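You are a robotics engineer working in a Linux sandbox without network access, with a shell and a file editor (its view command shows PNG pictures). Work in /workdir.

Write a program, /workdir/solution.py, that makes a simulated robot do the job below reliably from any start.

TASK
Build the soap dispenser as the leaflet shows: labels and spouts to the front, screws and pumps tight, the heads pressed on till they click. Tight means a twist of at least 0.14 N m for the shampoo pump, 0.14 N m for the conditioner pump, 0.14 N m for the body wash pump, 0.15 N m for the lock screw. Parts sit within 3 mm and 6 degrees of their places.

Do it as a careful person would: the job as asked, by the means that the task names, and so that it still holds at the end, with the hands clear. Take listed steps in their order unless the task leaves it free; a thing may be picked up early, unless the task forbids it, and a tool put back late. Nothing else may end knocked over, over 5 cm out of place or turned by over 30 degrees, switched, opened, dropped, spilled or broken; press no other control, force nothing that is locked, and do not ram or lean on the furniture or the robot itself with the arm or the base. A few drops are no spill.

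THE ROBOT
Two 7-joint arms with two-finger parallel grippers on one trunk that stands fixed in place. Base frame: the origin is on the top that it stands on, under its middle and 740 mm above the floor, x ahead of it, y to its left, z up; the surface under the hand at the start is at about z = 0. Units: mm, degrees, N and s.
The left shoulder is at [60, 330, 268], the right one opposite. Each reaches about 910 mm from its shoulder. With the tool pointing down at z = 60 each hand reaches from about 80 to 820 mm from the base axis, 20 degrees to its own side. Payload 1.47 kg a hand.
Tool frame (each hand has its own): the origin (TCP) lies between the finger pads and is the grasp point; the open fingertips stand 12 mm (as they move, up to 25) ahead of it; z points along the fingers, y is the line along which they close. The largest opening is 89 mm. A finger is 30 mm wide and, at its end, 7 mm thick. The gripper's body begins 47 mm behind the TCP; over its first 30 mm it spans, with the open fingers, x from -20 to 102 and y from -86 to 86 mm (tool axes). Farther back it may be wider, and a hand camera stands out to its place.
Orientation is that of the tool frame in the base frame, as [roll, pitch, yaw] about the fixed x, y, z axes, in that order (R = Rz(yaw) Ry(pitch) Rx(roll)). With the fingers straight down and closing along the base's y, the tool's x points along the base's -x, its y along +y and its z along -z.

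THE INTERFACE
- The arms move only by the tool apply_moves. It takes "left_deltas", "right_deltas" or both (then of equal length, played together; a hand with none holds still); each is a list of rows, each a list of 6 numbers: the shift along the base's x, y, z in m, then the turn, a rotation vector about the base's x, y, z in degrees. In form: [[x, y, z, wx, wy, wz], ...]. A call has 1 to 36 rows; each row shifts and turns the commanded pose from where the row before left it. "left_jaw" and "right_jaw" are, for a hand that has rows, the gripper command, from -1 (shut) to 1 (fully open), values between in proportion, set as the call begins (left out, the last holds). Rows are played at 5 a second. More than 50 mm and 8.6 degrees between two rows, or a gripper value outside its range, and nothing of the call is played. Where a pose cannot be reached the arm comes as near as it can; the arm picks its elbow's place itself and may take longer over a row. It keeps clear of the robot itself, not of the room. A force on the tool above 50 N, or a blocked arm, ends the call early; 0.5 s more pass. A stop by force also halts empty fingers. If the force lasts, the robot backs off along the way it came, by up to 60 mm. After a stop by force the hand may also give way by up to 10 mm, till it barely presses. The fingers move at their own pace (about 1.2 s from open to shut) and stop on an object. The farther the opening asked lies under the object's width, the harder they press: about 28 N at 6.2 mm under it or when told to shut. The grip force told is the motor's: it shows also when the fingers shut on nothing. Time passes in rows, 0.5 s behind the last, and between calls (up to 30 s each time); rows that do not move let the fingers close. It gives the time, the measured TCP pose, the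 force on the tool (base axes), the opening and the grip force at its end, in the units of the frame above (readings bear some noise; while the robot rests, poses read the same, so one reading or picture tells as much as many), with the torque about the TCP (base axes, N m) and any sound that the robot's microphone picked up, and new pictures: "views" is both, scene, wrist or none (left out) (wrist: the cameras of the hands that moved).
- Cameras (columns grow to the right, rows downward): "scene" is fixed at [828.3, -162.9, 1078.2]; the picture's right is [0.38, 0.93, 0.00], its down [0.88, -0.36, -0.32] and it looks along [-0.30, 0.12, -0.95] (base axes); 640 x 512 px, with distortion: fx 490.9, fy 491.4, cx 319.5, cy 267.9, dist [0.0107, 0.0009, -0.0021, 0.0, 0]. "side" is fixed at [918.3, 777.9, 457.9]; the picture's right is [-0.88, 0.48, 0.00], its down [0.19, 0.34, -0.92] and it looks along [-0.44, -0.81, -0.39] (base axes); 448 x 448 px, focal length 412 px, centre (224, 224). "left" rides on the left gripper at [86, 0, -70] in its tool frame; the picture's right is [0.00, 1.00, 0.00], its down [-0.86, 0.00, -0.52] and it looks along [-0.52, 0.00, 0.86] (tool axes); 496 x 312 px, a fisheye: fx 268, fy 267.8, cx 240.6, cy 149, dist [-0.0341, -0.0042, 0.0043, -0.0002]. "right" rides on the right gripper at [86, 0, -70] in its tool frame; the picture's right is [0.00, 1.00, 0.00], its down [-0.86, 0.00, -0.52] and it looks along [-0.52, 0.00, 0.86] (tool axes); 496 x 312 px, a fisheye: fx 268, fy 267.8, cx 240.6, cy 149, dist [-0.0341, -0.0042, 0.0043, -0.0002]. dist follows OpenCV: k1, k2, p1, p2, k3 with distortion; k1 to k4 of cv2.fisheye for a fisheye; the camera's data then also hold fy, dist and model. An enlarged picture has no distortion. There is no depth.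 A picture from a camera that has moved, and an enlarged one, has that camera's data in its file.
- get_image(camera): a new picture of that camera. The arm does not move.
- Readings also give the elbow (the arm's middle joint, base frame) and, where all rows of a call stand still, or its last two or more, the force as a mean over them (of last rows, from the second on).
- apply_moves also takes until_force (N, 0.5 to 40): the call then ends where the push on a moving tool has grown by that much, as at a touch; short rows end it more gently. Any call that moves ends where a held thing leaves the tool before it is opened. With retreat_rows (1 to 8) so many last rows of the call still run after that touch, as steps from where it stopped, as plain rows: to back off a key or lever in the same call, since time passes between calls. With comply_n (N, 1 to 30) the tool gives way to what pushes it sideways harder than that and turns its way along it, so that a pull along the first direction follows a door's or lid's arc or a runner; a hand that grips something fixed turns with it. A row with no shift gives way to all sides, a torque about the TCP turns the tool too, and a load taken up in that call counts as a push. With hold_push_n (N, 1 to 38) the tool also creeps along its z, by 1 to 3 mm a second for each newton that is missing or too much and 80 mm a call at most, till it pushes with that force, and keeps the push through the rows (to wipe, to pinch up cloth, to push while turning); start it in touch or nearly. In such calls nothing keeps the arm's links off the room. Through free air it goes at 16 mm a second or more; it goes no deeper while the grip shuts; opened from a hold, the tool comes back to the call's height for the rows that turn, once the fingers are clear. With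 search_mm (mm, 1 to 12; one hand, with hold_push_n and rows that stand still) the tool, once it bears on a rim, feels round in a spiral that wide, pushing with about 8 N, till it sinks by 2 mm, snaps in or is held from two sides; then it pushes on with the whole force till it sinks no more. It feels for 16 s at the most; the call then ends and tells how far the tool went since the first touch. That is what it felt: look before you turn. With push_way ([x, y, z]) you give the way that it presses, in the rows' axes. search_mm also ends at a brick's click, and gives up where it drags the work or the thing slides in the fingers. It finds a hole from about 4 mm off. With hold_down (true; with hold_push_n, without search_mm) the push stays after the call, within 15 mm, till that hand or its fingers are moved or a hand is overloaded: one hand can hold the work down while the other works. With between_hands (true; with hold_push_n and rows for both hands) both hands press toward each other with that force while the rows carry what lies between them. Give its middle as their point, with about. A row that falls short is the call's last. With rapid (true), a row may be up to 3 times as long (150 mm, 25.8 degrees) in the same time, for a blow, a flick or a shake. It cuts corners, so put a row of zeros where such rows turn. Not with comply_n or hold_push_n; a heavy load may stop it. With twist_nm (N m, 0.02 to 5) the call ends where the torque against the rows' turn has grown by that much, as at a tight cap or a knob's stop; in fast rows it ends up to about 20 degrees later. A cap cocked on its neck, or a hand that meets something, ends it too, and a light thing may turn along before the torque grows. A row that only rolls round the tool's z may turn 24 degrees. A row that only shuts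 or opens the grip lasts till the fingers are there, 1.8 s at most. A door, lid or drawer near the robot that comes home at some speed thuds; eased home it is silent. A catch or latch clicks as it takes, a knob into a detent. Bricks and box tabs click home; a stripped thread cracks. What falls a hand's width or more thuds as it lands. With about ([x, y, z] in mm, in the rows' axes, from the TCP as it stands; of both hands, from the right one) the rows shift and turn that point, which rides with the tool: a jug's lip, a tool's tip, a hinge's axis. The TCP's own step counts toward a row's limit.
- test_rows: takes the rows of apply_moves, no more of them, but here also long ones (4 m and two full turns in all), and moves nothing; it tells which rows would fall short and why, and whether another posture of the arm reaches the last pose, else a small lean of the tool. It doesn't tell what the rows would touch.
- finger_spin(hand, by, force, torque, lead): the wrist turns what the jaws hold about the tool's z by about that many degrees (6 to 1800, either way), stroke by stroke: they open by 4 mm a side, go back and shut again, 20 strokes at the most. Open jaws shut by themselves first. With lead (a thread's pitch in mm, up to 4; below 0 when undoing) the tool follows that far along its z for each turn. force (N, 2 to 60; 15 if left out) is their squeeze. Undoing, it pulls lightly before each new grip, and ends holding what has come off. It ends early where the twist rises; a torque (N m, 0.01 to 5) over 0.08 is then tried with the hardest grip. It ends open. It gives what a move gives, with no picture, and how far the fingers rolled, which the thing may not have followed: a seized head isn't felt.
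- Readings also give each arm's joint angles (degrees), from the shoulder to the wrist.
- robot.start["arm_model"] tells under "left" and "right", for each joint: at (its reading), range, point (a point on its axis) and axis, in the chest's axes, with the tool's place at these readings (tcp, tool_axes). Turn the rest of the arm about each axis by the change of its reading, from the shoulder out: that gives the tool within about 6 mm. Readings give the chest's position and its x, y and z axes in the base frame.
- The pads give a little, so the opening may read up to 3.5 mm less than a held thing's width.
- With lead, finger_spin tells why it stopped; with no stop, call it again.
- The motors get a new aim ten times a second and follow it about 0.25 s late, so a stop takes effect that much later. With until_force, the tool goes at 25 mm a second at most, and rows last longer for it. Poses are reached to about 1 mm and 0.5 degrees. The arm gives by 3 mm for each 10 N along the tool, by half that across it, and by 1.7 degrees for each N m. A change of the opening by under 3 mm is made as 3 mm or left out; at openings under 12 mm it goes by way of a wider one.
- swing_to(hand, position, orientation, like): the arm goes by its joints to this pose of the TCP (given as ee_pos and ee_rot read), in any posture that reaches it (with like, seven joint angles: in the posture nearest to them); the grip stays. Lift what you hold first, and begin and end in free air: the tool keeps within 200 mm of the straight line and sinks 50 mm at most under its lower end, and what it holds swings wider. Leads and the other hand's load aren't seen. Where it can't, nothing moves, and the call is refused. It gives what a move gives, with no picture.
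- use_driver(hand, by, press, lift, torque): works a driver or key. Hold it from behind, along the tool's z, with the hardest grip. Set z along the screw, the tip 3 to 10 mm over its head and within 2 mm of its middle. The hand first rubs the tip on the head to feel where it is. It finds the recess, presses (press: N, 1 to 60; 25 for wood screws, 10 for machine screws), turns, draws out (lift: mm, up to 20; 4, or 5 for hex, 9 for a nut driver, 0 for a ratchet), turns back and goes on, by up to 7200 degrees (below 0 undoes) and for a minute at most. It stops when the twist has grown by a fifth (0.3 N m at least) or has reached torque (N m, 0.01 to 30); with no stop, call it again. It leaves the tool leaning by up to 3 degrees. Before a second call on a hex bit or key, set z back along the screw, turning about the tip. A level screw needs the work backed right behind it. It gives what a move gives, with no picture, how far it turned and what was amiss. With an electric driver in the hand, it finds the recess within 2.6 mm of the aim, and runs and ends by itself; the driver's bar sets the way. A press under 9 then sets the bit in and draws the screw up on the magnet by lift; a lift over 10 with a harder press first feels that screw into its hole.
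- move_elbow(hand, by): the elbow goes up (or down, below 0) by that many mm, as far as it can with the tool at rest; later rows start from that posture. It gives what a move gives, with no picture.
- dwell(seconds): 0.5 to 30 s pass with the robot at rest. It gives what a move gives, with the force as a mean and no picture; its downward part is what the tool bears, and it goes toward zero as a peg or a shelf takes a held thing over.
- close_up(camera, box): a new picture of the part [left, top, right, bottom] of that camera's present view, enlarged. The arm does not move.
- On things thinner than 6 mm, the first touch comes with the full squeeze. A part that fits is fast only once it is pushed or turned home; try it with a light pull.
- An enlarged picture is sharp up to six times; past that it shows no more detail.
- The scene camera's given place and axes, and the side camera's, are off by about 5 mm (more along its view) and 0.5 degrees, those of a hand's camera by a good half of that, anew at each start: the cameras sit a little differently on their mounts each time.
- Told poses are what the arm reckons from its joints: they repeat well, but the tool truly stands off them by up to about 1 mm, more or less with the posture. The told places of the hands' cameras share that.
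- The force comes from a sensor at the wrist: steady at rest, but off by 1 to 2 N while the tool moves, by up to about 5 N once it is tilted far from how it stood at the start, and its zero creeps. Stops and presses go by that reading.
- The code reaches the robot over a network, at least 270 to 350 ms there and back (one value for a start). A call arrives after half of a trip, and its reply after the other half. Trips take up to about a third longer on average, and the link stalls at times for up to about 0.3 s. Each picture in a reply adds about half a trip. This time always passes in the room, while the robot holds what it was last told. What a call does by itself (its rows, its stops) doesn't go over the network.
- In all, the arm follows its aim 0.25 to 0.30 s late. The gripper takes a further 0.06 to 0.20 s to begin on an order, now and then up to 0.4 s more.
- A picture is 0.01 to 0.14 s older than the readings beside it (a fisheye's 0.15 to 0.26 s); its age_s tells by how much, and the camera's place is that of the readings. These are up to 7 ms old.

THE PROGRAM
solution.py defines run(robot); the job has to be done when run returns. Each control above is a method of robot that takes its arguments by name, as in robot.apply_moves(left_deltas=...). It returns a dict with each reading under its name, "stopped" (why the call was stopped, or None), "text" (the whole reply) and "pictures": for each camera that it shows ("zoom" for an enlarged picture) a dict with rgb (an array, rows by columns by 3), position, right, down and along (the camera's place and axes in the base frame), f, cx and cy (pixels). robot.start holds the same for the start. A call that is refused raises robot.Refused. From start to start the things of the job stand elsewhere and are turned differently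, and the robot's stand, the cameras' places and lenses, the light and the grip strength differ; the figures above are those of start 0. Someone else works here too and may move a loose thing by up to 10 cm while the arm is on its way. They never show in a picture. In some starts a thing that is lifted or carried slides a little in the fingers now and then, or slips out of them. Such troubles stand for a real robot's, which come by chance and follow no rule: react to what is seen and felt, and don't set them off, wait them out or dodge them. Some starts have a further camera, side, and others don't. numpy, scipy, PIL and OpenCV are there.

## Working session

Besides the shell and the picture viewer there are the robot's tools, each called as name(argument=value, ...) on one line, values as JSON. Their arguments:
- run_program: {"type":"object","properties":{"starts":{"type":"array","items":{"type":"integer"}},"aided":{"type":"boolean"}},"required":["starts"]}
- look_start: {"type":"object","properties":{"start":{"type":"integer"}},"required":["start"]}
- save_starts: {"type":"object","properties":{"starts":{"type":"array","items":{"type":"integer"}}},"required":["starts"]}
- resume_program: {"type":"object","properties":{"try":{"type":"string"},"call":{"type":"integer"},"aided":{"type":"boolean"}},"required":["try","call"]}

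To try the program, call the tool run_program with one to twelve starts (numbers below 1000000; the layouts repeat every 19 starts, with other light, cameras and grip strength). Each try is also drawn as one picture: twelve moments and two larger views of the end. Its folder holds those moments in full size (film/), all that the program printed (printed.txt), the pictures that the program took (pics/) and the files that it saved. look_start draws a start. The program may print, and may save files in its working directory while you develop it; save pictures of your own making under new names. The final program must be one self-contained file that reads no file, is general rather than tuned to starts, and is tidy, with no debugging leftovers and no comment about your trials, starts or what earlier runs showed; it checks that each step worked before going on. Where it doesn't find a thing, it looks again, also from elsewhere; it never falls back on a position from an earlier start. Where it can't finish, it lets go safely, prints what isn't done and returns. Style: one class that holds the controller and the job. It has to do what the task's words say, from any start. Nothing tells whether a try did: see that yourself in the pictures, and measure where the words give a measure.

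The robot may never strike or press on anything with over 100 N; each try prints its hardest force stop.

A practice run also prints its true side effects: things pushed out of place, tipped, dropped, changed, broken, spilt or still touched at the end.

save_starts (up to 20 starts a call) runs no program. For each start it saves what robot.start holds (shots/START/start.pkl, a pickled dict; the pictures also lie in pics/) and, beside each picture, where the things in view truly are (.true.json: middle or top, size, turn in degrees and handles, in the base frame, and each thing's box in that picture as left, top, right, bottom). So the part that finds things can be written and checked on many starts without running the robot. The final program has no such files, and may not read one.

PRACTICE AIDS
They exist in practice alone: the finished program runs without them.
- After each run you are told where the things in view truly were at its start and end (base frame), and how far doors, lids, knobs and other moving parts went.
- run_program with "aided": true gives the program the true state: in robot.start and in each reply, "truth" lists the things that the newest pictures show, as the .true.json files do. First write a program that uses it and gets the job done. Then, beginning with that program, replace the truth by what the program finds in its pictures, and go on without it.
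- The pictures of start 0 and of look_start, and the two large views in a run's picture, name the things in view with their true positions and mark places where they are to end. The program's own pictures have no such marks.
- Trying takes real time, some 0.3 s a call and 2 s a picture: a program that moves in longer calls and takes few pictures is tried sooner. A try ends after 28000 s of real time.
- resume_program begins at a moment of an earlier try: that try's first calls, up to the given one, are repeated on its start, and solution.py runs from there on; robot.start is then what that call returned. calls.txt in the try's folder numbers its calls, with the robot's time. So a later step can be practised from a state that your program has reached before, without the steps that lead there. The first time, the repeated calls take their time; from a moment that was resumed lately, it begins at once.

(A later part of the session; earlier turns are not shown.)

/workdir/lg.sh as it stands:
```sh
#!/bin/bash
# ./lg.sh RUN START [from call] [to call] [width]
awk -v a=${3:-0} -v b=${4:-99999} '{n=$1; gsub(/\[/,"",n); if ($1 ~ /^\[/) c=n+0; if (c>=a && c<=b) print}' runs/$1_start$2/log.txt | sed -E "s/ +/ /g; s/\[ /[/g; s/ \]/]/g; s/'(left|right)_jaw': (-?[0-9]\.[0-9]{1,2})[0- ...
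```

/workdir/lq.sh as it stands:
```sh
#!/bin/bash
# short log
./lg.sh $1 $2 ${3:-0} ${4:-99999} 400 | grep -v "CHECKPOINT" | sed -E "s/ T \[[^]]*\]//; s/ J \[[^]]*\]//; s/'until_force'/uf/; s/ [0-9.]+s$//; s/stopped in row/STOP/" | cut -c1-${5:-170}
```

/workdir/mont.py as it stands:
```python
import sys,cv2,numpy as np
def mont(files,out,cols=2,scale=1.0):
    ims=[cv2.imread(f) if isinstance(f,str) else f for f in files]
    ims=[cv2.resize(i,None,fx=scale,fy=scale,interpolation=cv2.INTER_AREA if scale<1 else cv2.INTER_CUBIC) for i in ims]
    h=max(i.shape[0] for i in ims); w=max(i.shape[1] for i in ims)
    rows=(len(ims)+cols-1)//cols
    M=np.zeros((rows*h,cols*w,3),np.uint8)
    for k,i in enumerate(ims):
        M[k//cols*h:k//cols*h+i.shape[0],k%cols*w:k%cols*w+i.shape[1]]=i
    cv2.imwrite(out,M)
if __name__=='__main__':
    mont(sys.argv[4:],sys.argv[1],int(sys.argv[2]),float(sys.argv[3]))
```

```bash
cd /workdir; ./lq.sh 014 60 103 132 150; ./lq.sh 014 60 160 200 150
```

```text
103 fit26 label [386.83 -303.91 4. 89.93 0.] d [-1.49 -0.06 0. 0. 0. -0.41] score 0.87
103 front [386.83 -303.91 4. 89.93 0.]
103 PLAN blue flask right w46 take 0.3 lean 0 wound 85 cost 0.0 
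104 r 15 {jaw 0.25} t316 [387.6 -304.5 177.3] y90 l0.3 F [-0.1 0.5 0.5] gap 56.4 0.1 
105 fit27 blue flask [386.67 -303.14 4. 90.23 0.] d [0.77 0.16 0. 0. 0. 0.3] score 0.85
106 r 2 t319 [387. -304.3 158.7] y90 l0.4 F [-0.2 0.6 0.6] gap 56.4 0.1 
107 r 14 {uf: 6} t322 [386.9 -304.1 94.2] y90 l0.4 F [-0.1 0.6 0.6] gap 56.4 0.1 
108 r 4 {uf: 3} t324 [387.2 -304.3 90.9] y90 l0.4 F [-0.1 0.7 0.8] gap 56.4 0.1 
109 r 3 {jaw -1.0} t326 [387.3 -304.3 91.1] y90 l0.4 F [-0.2 0.5 1.] gap 45.9 27.4 
110 TRUE body wash flask [386.0, -305.0, 87.0] 90.0 tilt 0
110 r 4 t328 [386.4 -304.7 111.3] y90 l0.4 F [-0.1 0.6 0.2] gap 45.9 27.3 
111 TRUE body wash flask [508.0, 99.0, 112.0] 10.0 tilt 1
111 r 18 t332 [506.7 99.8 142.] y10 l0.4 F [-0.4 0.4 0.4] gap 45.9 27.5 
112 slid blue flask [-1.12 -0.19 -4.95 -0.06 0.43 -0.02] 0.6358010169044508 0.8171659074403953
112 moved 5.1
112 fit28 held blue flask [507.31 100.91 49.46 9.54 0.42] d [-1.12 -0.19 -4.95 -0.06 0.43 -0.02] score 0.82
112 fit29 stand [448.08 71.24 0. 9.02 0.] d [-0.02 0.2 0. 0. 0. -0.22] score 0.77
113 TRUE body wash flask [507.0, 99.0, 97.0] 9.0 tilt 0
113 r 3 t338 [505.8 99.7 126.4] y9 l0.2 F [-0.3 0.5 0.3] gap 45.9 27.2 
114 TRUE body wash flask [507.0, 99.0, 87.0] 9.0 tilt 0
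114 r 3 {uf: 4.0} t339 [505.7 100.1 116.5] y9 l0.2 F [-0.4 0.6 0.1] gap 45.9 27.0 
115 moved 0.2
115 fit30 held blue flask [506.21 100.37 24.01 8.95 0.15] d [0.1 -0.09 0.02 -0.06 -0.06 -0.12] score 0.83
115 fit31 stand [447.99 71.34 0. 8.98 0.] d [-0.07 0.11 0. 0. 0. -0.04] score 0.84
116 r 3 t342 [505.7 100.1 116.6] y9 l0.2 F [-0.3 0.7 0.] gap 45.9 27.1 
117 TRUE body wash flask [507.0, 100.0, 79.0] 9.0 tilt 1
117 r 17 {uf: 3} t345 [506.3 100.3 108.4] y9 l0.1 F [0. 0.7 1.] gap 45.9 27.6 STOP 11 
117 short blue flask [0. 0.] 5.9
118 TRUE body wash flask [506.0, 100.0, 81.0] 9.0 tilt 1
118 r 3 t347 [504.3 100.4 110.6] y9 l0.1 F [0.7 0.7 0.] gap 45.9 26.7 
119 TRUE body wash flask [506.0, 100.0, 79.0] 9.0 tilt 0
119 r 11 {uf: 3} t349 [504.3 100.6 109.] y9 l0.1 F [0.1 0.7 0.9] gap 45.9 26.9 STOP 5 ( 
119 short blue flask [-1. 0.] 6.5
120 TRUE body wash flask [508.0, 100.0, 81.0] 9.0 tilt 0
120 r 3 t350 [506.5 101. 110.3] y9 l0.4 F [-0.4 -1.2 -0.4] gap 45.9 26.8 
121 TRUE body wash flask [508.0, 101.0, 79.0] 9.0 tilt 0
121 r 12 {uf: 3} t352 [506.5 101.4 108.8] y9 l0.4 F [-0.1 -0.2 0.7] gap 45.9 26.9 STOP 5 ( 
121 short blue flask [1. 0.] 6.3
122 TRUE body wash flask [507.0, 100.0, 81.0] 9.0 tilt 1
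122 r 3 t354 [505.2 100.9 110.3] y9 l0.2 F [0.3 -1.9 -0.5] gap 45.9 27.5 
123 TRUE body wash flask [507.0, 100.0, 79.0] 9.0 tilt 1
123 r 12 {uf: 3} t356 [505.4 101. 108.8] y9 l0.1 F [0. -0.7 0.3] gap 45.9 27.9 STOP 5 ( 
123 short blue flask [-0.5 0.87] 6.3
124 TRUE body wash flask [506.0, 101.0, 83.0] 9.0 tilt 1
124 r 3 t357 [504.6 101.4 112.1] y9 l0.7 F [-0.1 -0.3 1.4] gap 45.9 27.2 
125 TRUE body wash flask [506.0, 99.0, 80.0] 9.0 tilt 1
125 r 13 {uf: 3} t359 [504.7 100.1 110.2] y9 l0.6 F [-0.3 0.1 -0.1] gap 45.9 27.7 STOP 4 ( 
125 short blue flask [-0.5 -0.87] 7.7
126 TRUE body wash flask [508.0, 102.0, 83.0] 8.0 tilt 0
126 r 3 t360 [506.3 102.4 112.4] y9 l0.3 F [0. 0.3 0.] gap 45.9 27.3 
127 TRUE body wash flask [508.0, 101.0, 82.0] 8.0 tilt 0
127 r 13 {uf: 3} t362 [506.3 102. 112.] y9 l0.1 F [0.4 -0.3 0.9] gap 45.9 27.8 STOP 4 ( 
127 short blue flask [0.5 0.87] 9.5
128 TRUE body wash flask [507.0, 101.0, 84.0] 9.0 tilt 0
128 r 3 t364 [505.7 101.2 113.7] y9 l0.1 F [-0.2 0.7 0.] gap 45.9 26.8 
129 TRUE body wash flask [507.0, 100.0, 79.0] 9.0 tilt 0
129 r 15 {uf: 3} t366 [506. 101.1 108.8] y9 l0.2 F [-0.1 0.3 0.9] gap 45.9 27.4 STOP 9 ( 
129 short blue flask [0.5 -0.87] 6.3
130 TRUE body wash flask [505.0, 100.0, 81.0] 9.0 tilt 1
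130 r 3 t368 [503.5 101. 110.4] y9 l0.4 F [0. 0.3 -0.1] gap 45.9 27.2 
131 TRUE body wash flask [505.0, 100.0, 79.0] 9.0 tilt 1
131 r 12 {uf: 3} t370 [503.9 100.6 109.] y9 l0.4 F [-0.1 0.1 0.9] gap 45.9 27.0 STOP 6 ( 
131 short blue flask [-2. 0.] 6.5
132 TRUE body wash flask [505.0, 101.0, 82.0] 9.0 tilt 0
132 r 3 t371 [503.5 101.2 111.3] y9 l0.1 F [0.6 -0.4 1.4] gap 45.9 27.7 
160 TRUE body wash flask [508.0, 101.0, 82.0] 9.0 tilt 0
160 r 3 t421 [506.9 102. 110.9] y9 l0.3 F [-2.6 -0.5 2.3] gap 45.9 27.5 
161 TRUE body wash flask [508.0, 101.0, 81.0] 9.0 tilt 0
161 r 11 {uf: 3} t423 [506.9 101.9 110.9] y9 l0.4 F [-0.7 0.4 0.7] gap 45.9 27.5 STOP 4 ( 
161 short blue flask [2.5 0.87] 8.4
161 FAILED the blue flask the blue flask does not go into its place
163 TRUE body wash flask [509.0, 101.0, 107.0] 9.0 tilt 0
163 r 5 t425 [508.1 102.1 135.9] y9 l0.3 F [-0.5 0.5 0.2] gap 45.9 27.1 
164 TRUE body wash flask [331.0, -541.0, 301.0] -38.0 tilt 1
164 r 23 t431 [331.4 -540.3 330.6] y-38 l0.5 F [-0.3 0.6 0.1] gap 45.9 27.3 
165 TRUE body wash flask [332.0, -541.0, 301.0] -38.0 tilt 1
167 find stand [447.57 72.08 0. 9.18 0.] [0.69 0.69 0.65 0.56]
167 find pump tray [483.12 311.41 0. 89.13 0.] [0.84 0.83 0.56 0.]
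167 find flask tray [465.84 -303.02 0. 90.09 0.] [0.82 0.81 0.81 0.81]
167 find yoke [481.44 -302.44 14. 90.08 0.] [0.75 0.74 0.61 0.6]
167 find key [593.15 398.85 4. 89.82 0.] [0.74 0.73 0.64 0.54]
167 find orange pump [378.69 312.41 11. 0. 0.] [0.76 0.76 0.52 0.39]
167 find green pump [379.43 368.31 11. 0. 0.] [0.77 0.76 0.51 0.36]
167 find blue pump [378.01 256.53 11. 0. 0.] [0.77 0.76 0.48 0.37]
167 find orange head [453.8 346.68 4. -1.73 0.] [0.79 0.79 0.54 0.51]
167 find green head [452.01 226.82 4. 0.28 0.] [0.76 0.74 0.74 0.56]
167 find blue head [452.82 286.76 4. -1.3 0.] [0.76 0.75 0.63 0.5]
168 TRUE body wash flask [508.0, 102.0, 118.0] 9.0 tilt 1
168 r 23 t468 [506.3 102.2 147.5] y10 l0.5 F [-0.4 0.7 0.] gap 45.9 27.1 
169 moved 0.2
169 fit32 held blue flask [507.6 103. 54.94 9.31 0.63] d [0.14 -0.11 0.02 -0.09 -0.01 -0.05] score 0.77
169 fit33 stand [447.87 70.87 0. 9.18 0.] d [0.11 -1.24 0. 0. 0. 0.01] score 0.79
170 TRUE body wash flask [507.0, 99.0, 97.0] 9.0 tilt 0
170 r 3 t474 [505.6 99.6 126.] y10 l0.2 F [-0.4 0.6 -0.2] gap 45.9 27.5 
171 TRUE body wash flask [507.0, 99.0, 87.0] 9.0 tilt 0
171 r 3 {uf: 4.0} t476 [505.9 100.1 116.6] y10 l0.1 F [-0.4 0.7 0.1] gap 45.9 27.5 
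172 moved 0.2
172 fit34 held blue flask [506.2 100.24 24. 9.31 0.23] d [0.03 -0.2 0.01 -0.14 0.02 -0.05] score 0.81
172 fit35 stand [447.98 71.33 0. 9.05 0.] d [0.19 0.44 0. 0. 0. -0.13] score 0.84
173 TRUE body wash flask [506.0, 99.0, 87.0] 9.0 tilt 0
173 r 3 t479 [505.1 100.1 116.8] y9 l0.1 F [-0.4 0.8 0.1] gap 45.9 27.7 
174 TRUE body wash flask [507.0, 100.0, 73.0] 9.0 tilt 0
174 r 17 {uf: 3} t483 [505.7 100.7 102.5] y9 l0.2 F [-0.3 0.5 0.7] gap 45.9 27.1 STOP 17 
174 short blue flask [0. 0.] -0.0
175 r 3 {jaw 0.25} t485 [505.7 100.6 102.5] y9 l0.2 F [-0.3 0.7 0.5] gap 56.4 0.2 
176 r 4 t487 [505.2 100.9 146.9] y9 l0.2 F [-0.6 0.5 0.4] gap 56.4 0.0 
177 fit36 blue flask [506.52 101.11 10.13 9.54 0.] d [0.49 0.2 0.13 0. 0. 0.49] score 0.87
177 seated blue flask True [0.49 0.2 0.13 0. 0. 0.49]
177 PLAN yoke right w40 take 0.3 lean 0 wound 86 cost 0.0 
178 r 16 {jaw 0.12} t492 [481.4 -302.8 68.5] y90 l0.2 F [-0.4 0.7 0.4] gap 50.4 0.1 
179 fit37 yoke [481.33 -303.12 14. -89.97 0.] d [0.68 -0.11 0. 0. 0. -0.04] score 0.91
180 r 2 t495 [482.2 -303.7 50.3] y90 l0.2 F [-0.3 0.7 0.3] gap 50.4 0.0 
181 r 3 {uf: 6} t496 [481.8 -303.6 43.1] y90 l0.2 F [-0.6 0.7 0.4] gap 50.4 0.1 
182 r 4 {uf: 3} t498 [482. -303.7 39.8] y90 l0.2 F [-0.5 0.6 0.4] gap 50.4 0.1 
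183 r 3 {jaw -1.0} t500 [482. -303.7 39.9] y90 l0.2 F [-0.6 1. 1.4] gap 39.9 27.3 
184 TRUE bottle yoke [482.0, -305.0, 38.0] 90.0 tilt 0
184 r 4 t502 [481.3 -303.9 60.5] y90 l0.2 F [-0.5 0.9 -1.] gap 39.9 27.7 
185 TRUE bottle yoke [446.0, 88.0, 174.0] 9.0 tilt 0
185 r 17 t506 [445.2 89.3 196.8] y9 l0.0 F [-0.4 0.7 -0.9] gap 39.9 27.3 
186 TRUE bottle yoke [446.0, 90.0, 174.0] 9.0 tilt 0
186 r 3 t508 [445.3 91. 196.8] y9 l0.1 F [-0.5 0.9 -0.8] gap 39.9 27.9 
187 moved 0.6
187 fit38 held yoke [445.05 91.43 171.32 -171.42 0.17] d [0.14 0.2 -0.08 -0.01 0.19 -0.17] score 0.88
187 fit39 stand [445.99 70.61 0. 8.81 0.] d [-2.08 -0.4 0. 0. 0. -0.24] score 0.91
188 TRUE bottle yoke [444.0, 89.0, 152.0] 9.0 tilt 0
188 r 3 t516 [443.3 90.4 175.1] y9 l0.1 F [-0.5 0.8 -0.8] gap 39.9 27.3 
189 TRUE bottle yoke [444.0, 90.0, 142.0] 9.0 tilt 0
189 r 3 {uf: 4.0} t517 [443. 90.2 165.] y9 l0.1 F [-0.5 0.8 -0.9] gap 39.9 27.6 
190 moved 0.6
190 fit40 held yoke [443.08 90.7 139.64 -171.4 0.19] d [0.12 0.2 -0.06 0. 0.21 -0.16] score 0.87
190 fit41 stand [446. 70.44 0. 8.84 0.] d [-0.02 -0.17 0. 0. 0. 0.03] score 0.87
191 TRUE bottle yoke [443.0, 89.0, 142.0] 9.0 tilt 0
191 r 3 t520 [442.8 89.3 165.2] y9 l0.1 F [-0.5 1.1 -0.7] gap 39.9 28.5 
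192 TRUE bottle yoke [444.0, 89.0, 139.0] 9.0 tilt 0
192 r 28 {uf: 3} t523 [443. 89.7 161.8] y9 l0.1 F [-0.2 0.8 0.1] gap 39.9 27.5 STOP 7 ( 
192 short yoke [0. 0.] 21.3
193 TRUE bottle yoke [442.0, 89.0, 141.0] 9.0 tilt 0
193 r 3 t524 [441. 89.6 163.8] y9 l0.1 F [-0.5 0.9 -1.1] gap 39.9 28.1 
194 TRUE bottle yoke [442.0, 89.0, 139.0] 9.0 tilt 0
194 r 27 {uf: 3} t526 [441.7 90.1 161.7] y9 l0.1 F [-0.6 0.8 1.1] gap 39.9 27.9 STOP 6 ( 
194 short yoke [-1.2 0.] 21.2
195 TRUE bottle yoke [444.0, 90.0, 141.0] 9.0 tilt 0
195 r 3 t528 [443.5 90.4 163.5] y9 l0.3 F [-0.5 0.7 -1.2] gap 39.9 27.8 
196 TRUE bottle yoke [444.0, 90.0, 139.0] 9.0 tilt 0
196 r 27 {uf: 3} t530 [443.8 90.7 161.7] y9 l0.2 F [-0.4 1.2 0.4] gap 39.9 27.6 STOP 5 ( 
196 short yoke [1.2 0.] 21.2
197 TRUE bottle yoke [443.0, 90.0, 141.0] 9.0 tilt 0
197 r 3 t531 [442.5 90.4 163.3] y9 l0.3 F [-0.6 1. -1.2] gap 39.9 28.0 
198 TRUE bottle yoke [443.0, 90.0, 139.0] 9.0 tilt 0
198 r 27 {uf: 3} t533 [442.4 90.7 161.8] y9 l0.3 F [-0.4 0.9 0.5] gap 39.9 27.9 STOP 5 ( 
198 short yoke [-0.6 1.04] 21.3
199 TRUE bottle yoke [443.0, 89.0, 141.0] 9.0 tilt 0
199 r 3 t534 [441.7 89.2 164.] y9 l0.5 F [-0.5 0.9 -1.1] gap 39.9 28.0 
200 TRUE bottle yoke [443.0, 89.0, 139.0] 9.0 tilt 0
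200 r 27 {uf: 3} t536 [441.8 89.2 162.1] y9 l0.3 F [-0.6 0.9 0.7] gap 39.9 27.8 STOP 5 ( 
200 short yoke [-0.6 -1.04] 21.6
```

```bash
cd /workdir; for s in 59 65 66 73 75; do echo == $s; ./lq.sh 014 $s 0 999 210 | grep -E "inspect|PLAN (first|second)|fit[0-9]+ (first|second|pump tray)|FAILED the (first|second)" | head -9; done; for s in 66 67 73; do grep -A12 Traceback runs/014_start$s/log.txt | tail -5; done
```

```text
== 59
265 fit43 pump tray [482.84 309.23 0. 91.37 0.] d [0.92 0.19 0. 0. 0. 0.26] score 0.70
265 inspect [([606.0, 296.3, 6.4, 83.9, 82.0], 0.8, 0.96), ([601.1, 297.2, 6.4, 69.2, 82.0], 0.62, 0.96), ([606.0, 321.4, 6.4, -85.1, 82.0], 0.59, 0.96)]
265 fit44 inspect [606.03 296.32 6.4 83.91 82.] d [1.01 2.56 7.19 6.03 0. -0.85] score 0.80
269 fit45 pump tray [482.85 308.8 0. 91.46 0.] d [-0.42 0. 0. 0. 0. 0.09] score 0.72
269 inspect [([589.6, 353.8, 4.0, 0.0, 0.0], 0.78, 0.92), ([598.8, 370.2, 6.4, -145.0, 82.0], 0.52, 0.75), ([579.3, 356.7, 6.4, 36.7, 82.0], 0.48, 0.8)]
269 fit46 inspect [589.61 353.85 4. 0. 0.] d [0.02 -1.11 0. 0. 0. 0.] score 0.78
269 PLAN first screw left w9.8 take 0.6 lean 12 wound 88 cost 0.2 
271 fit47 first screw [597.61 345.85 4. 90. 0.] d [-8. -8. 0. 0. 0. 0.] score 0.00
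271 FAILED the first screw the first screw is not where it should be
== 65
202 fit39 pump tray [487.11 353.56 0. 89.6 0.] d [1.15 1.08 0. 0. 0. 0.22] score 0.82
202 inspect [([574.4, 337.5, 6.4, 23.8, 82.0], 0.57, 0.78), ([575.1, 361.3, 6.4, -56.6, 82.0], 0.56, 0.79), ([600.1, 343.9, 6.4, -178.9, 82.0], 0.72, 0.57)]
202 fit40 inspect [574.39 337.53 6.4 23.81 82.] d [0.64 0.14 4.55 6.13 0. -0.86] score 0.57
206 fit41 pump tray [487.02 353.52 0. 89.57 0.] d [-0.04 0.09 0. 0. 0. -0.02] score 0.72
206 inspect [([595.4, 394.7, 4.0, 0.0, 0.0], 0.92, 0.85), ([606.1, 410.6, 6.4, -163.5, 82.0], 0.49, 0.86), ([582.2, 410.7, 6.4, -14.2, 82.0], 0.49, 0.83)]
206 fit42 inspect [595.37 394.72 4. 0. 0.] d [-0.41 -0.34 0. 0. 0. 0.] score 0.92
210 fit43 pump tray [487.07 354.07 0. 89.33 0.] d [0.55 -0.05 0. 0. 0. -0.24] score 0.73
210 inspect [([592.3, 357.9, 6.4, -132.4, 82.0], 0.43, 0.71), ([607.4, 342.9, 6.4, 170.2, 82.0], 0.51, 0.33), ([604.4, 348.9, 4.0, 0.0, 0.0], 0.31, 0.13)]
210 fit44 inspect [592.31 357.89 6.4 -132.39 82.] d [0.83 -7.42 5.93 12.27 0. -1.72] score 0.43
== 66
231 fit39 pump tray [541.79 351.89 0. 92.44 0.] d [0.18 -0.77 0. 0. 0. -0.04] score 0.63
231 inspect [([647.8, 398.3, 4.0, 0.0, 0.0], 0.81, 0.92), ([634.3, 413.6, 6.4, -27.3, 82.0], 0.53, 0.75), ([656.7, 403.2, 6.4, 155.3, 82.0], 0.45, 0.75)]
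231 fit40 inspect [647.76 398.34 4. 0. 0.] d [2.14 -2.15 0. 0. 0. 0.] score 0.81
235 fit41 pump tray [541.65 352.71 0. 92.45 0.] d [0.83 0.11 0. 0. 0. 0.01] score 0.71
235 inspect [([649.8, 355.0, 4.0, 0.0, 0.0], 0.73, 0.92), ([661.1, 366.8, 6.4, -176.2, 82.0], 0.6, 0.67), ([661.1, 363.6, 6.4, 179.8, 82.0], 0.57, 0.67)]
235 fit42 inspect [649.83 355.01 4. 0. 0.] d [2.21 -0.47 0. 0. 0. 0.] score 0.73
235 PLAN first screw left w9.8 take 0.5 lean 12 wound 84 cost 0.2 
237 fit43 first screw [655.76 390.34 4. 90. 0.] d [-8. -8. 0. 0. 0. 0.] score 0.00
237 FAILED the first screw the first screw is not where it should be
== 73
313 fit47 pump tray [524.96 365.48 0. 90.15 0.] d [-0.35 -0.08 0. 0. 0. 0.15] score 0.71
313 inspect [([633.0, 363.5, 4.0, 0.0, 0.0], 0.87, 0.92), ([630.0, 363.5, 6.4, 19.3, 82.0], 0.29, 0.18), ([648.7, 353.6, 6.4, 118.2, 82.0], 0.23, 0.15)]
313 fit48 inspect [633. 363.54 4. 0. 0.] d [1.11 -3.28 0. 0. 0. 0.] score 0.87
317 fit49 pump tray [525. 365.61 0. 90.05 0.] d [0.13 -0.04 0. 0. 0. -0.1] score 0.73
317 inspect [([633.2, 407.7, 4.0, 0.0, 0.0], 0.9, 0.92), ([627.9, 423.2, 6.4, -90.1, 82.0], 0.7, 0.5), ([640.5, 424.3, 6.4, -104.3, 82.0], 0.46, 0.67)]
317 fit50 inspect [633.18 407.72 4. 0. 0.] d [2.29 -3.1 0. 0. 0. 0.] score 0.90
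317 PLAN first screw left w9.8 take 0.0 lean 0 wound -3 cost 0.0 
319 fit51 first screw [633. 363.6 4. 0. 0.] d [-0. 0.06 0. 0. 0. 0.] score 0.81
352 fit56 first screw [528.38 -53.86 108.25 -45.72 0.] d [0.3 -0.39 -1.25 0. 0. 0.] score 0.90
== 75
347 fit51 pump tray [529.53 208.84 0. 92.99 0.] d [-0.15 1.09 0. 0. 0. 0.47] score 0.76
347 inspect [([657.1, 203.7, 6.4, 99.9, 82.0], 0.84, 0.96), ([658.0, 203.8, 6.4, 107.9, 82.0], 0.63, 0.96), ([664.9, 220.4, 6.4, 174.5, 82.0], 0.6, 0.92)]
347 fit52 inspect [657.11 203.75 6.4 99.94 82.] d [0.12 1. 0.87 -9.84 0. 1.38] score 0.84
351 fit53 pump tray [529.87 208.28 0. 93.1 0.] d [-0.57 -0.32 0. 0. 0. 0.12] score 0.75
351 inspect [([635.3, 256.6, 4.0, 0.0, 0.0], 0.74, 0.85), ([642.6, 272.3, 6.4, -107.3, 82.0], 0.53, 0.67), ([632.0, 271.7, 6.4, -100.9, 82.0], 0.62, 0.5)]
351 fit54 inspect [635.29 256.64 4. 0. 0.] d [1.18 -1.13 0. 0. 0. 0.] score 0.74
351 PLAN first screw left w9.8 take 0.8 lean 12 wound 98 cost 0.3 
353 fit55 first screw [643.29 248.64 4. 90. 0.] d [-8. -8. 0. 0. 0. 0.] score 0.00
353 FAILED the first screw the first screw is not where it should be
    step.action()
    ~~~~~~~~~~~^^
  File "solution.py", line 1690, in tighten
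    Dev.tighten(self,screw)
    ~~~~~~~~~~~^^^^^^^^^^^^
    pickle.dump(d,open(f'ck_{COUNT[0]}.pkl','wb')); log('CHECKPOINT',tag)
    ~~~~~~~~~~~^^^^^^^^^^^^^^^^^^^^^^^^^^^^^^^^^^^
_pickle.PicklingError: Can't pickle <class '<run_path>.Load'>: import of module '<run_path>' failed

[426 7747]       TRUE hex key [590.0, -182.0, 213.0] 103.0 tilt 0
    step.action()
    ~~~~~~~~~~~^^
  File "solution.py", line 1680, in tighten
    if not self.load: self.take("key","stand",*(self.key_seats(each) for each in SCREWS))
                      ~~~~~~~~~^^^^^^^^^^^^^^^^^^^^^^^^^^^^^^^^^^^^^^^^^^^^^^^^^^^^^^^^^^
```

```bash
cd /workdir; python3 mont.py /tmp/m.png 4 0.75 runs/014_start60/fit039.jpg runs/014_start60/fit041.jpg runs/014_start60/fit029.jpg runs/014_start60/fit031.jpg runs/014_start66/fit043.jpg runs/014_start59/fit047.jpg runs/014_start65/fit040.jpg runs/014_start59/fit044.jpg; for s in 66 67 73; do echo == $s; grep -A25 Traceback runs/014_start$s/log.txt | grep -E "Error|line" | head -8 | cut -c1-150; done
```

```text
== 66
  File "solution.py", line 1695, in build
  File "solution.py", line 1652, in attempt
  File "solution.py", line 1549, in attempt
  File "solution.py", line 1690, in tighten
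  File "solution.py", line 1445, in tighten
  File "solution.py", line 1445, in <genexpr>
  File "solution.py", line 1433, in key_seats
KeyError: 'first screw'
== 67
  File "solution.py", line 1695, in build
  File "solution.py", line 1652, in attempt
  File "solution.py", line 1660, in checkpoint
_pickle.PicklingError: Can't pickle <class '<run_path>.Load'>: import of module '<run_path>' failed
  File "solution.py", line 1695, in build
  File "solution.py", line 1652, in attempt
  File "solution.py", line 1660, in checkpoint
_pickle.PicklingError: Can't pickle <class '<run_path>.Load'>: import of module '<run_path>' failed
== 73
  File "solution.py", line 1695, in build
  File "solution.py", line 1652, in attempt
  File "solution.py", line 1549, in attempt
  File "solution.py", line 1680, in tighten
  File "solution.py", line 1680, in <genexpr>
  File "solution.py", line 1433, in key_seats
KeyError: 'second screw'
```

```bash
cd /workdir; ls; wc -l src/*.py dev/*.py
```

```text
__pycache__
build.sh
dev
lg.sh
lq.sh
mont.py
old_src
pics
pv.py
runs
shots
solution.py
src
start0
tab.py
    80 src/a_geom.py
   371 src/b_vision.py
   186 src/c_parts.py
   115 src/d_search.py
   827 src/e_robot.py
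    16 dev/b1.py
    20 dev/b2.py
    27 dev/b3.py
    28 dev/b4.py
    31 dev/b5.py
    35 dev/b6.py
    12 dev/b7.py
    15 dev/b8.py
     9 dev/c1.py
     9 dev/c2.py
    26 dev/col.py
    18 dev/e1.py
    21 dev/e2.py
     8 dev/e3.py
    18 dev/e4.py
     9 dev/fitlib.py
    11 dev/h1.py
    94 dev/harness.py
    16 dev/m1.py
    33 dev/m2.py
    37 dev/m3.py
    29 dev/m4.py
    20 dev/mc.py
    18 dev/meas.py
    88 dev/mock.py
    10 dev/pk.py
    18 dev/reach.py
    19 dev/s1.py
    12 dev/s2.py
    28 dev/s3.py
     5 dev/s4.py
    16 dev/s5.py
     7 dev/s6.py
    24 dev/scenes.py
    12 dev/t1.py
    18 dev/t2.py
    60 dev/t3.py
     8 dev/t4.py
    38 dev/t5.py
    10 dev/truth.py
    44 dev/vis.py
    81 dev/xlib.py
  2637 total
```

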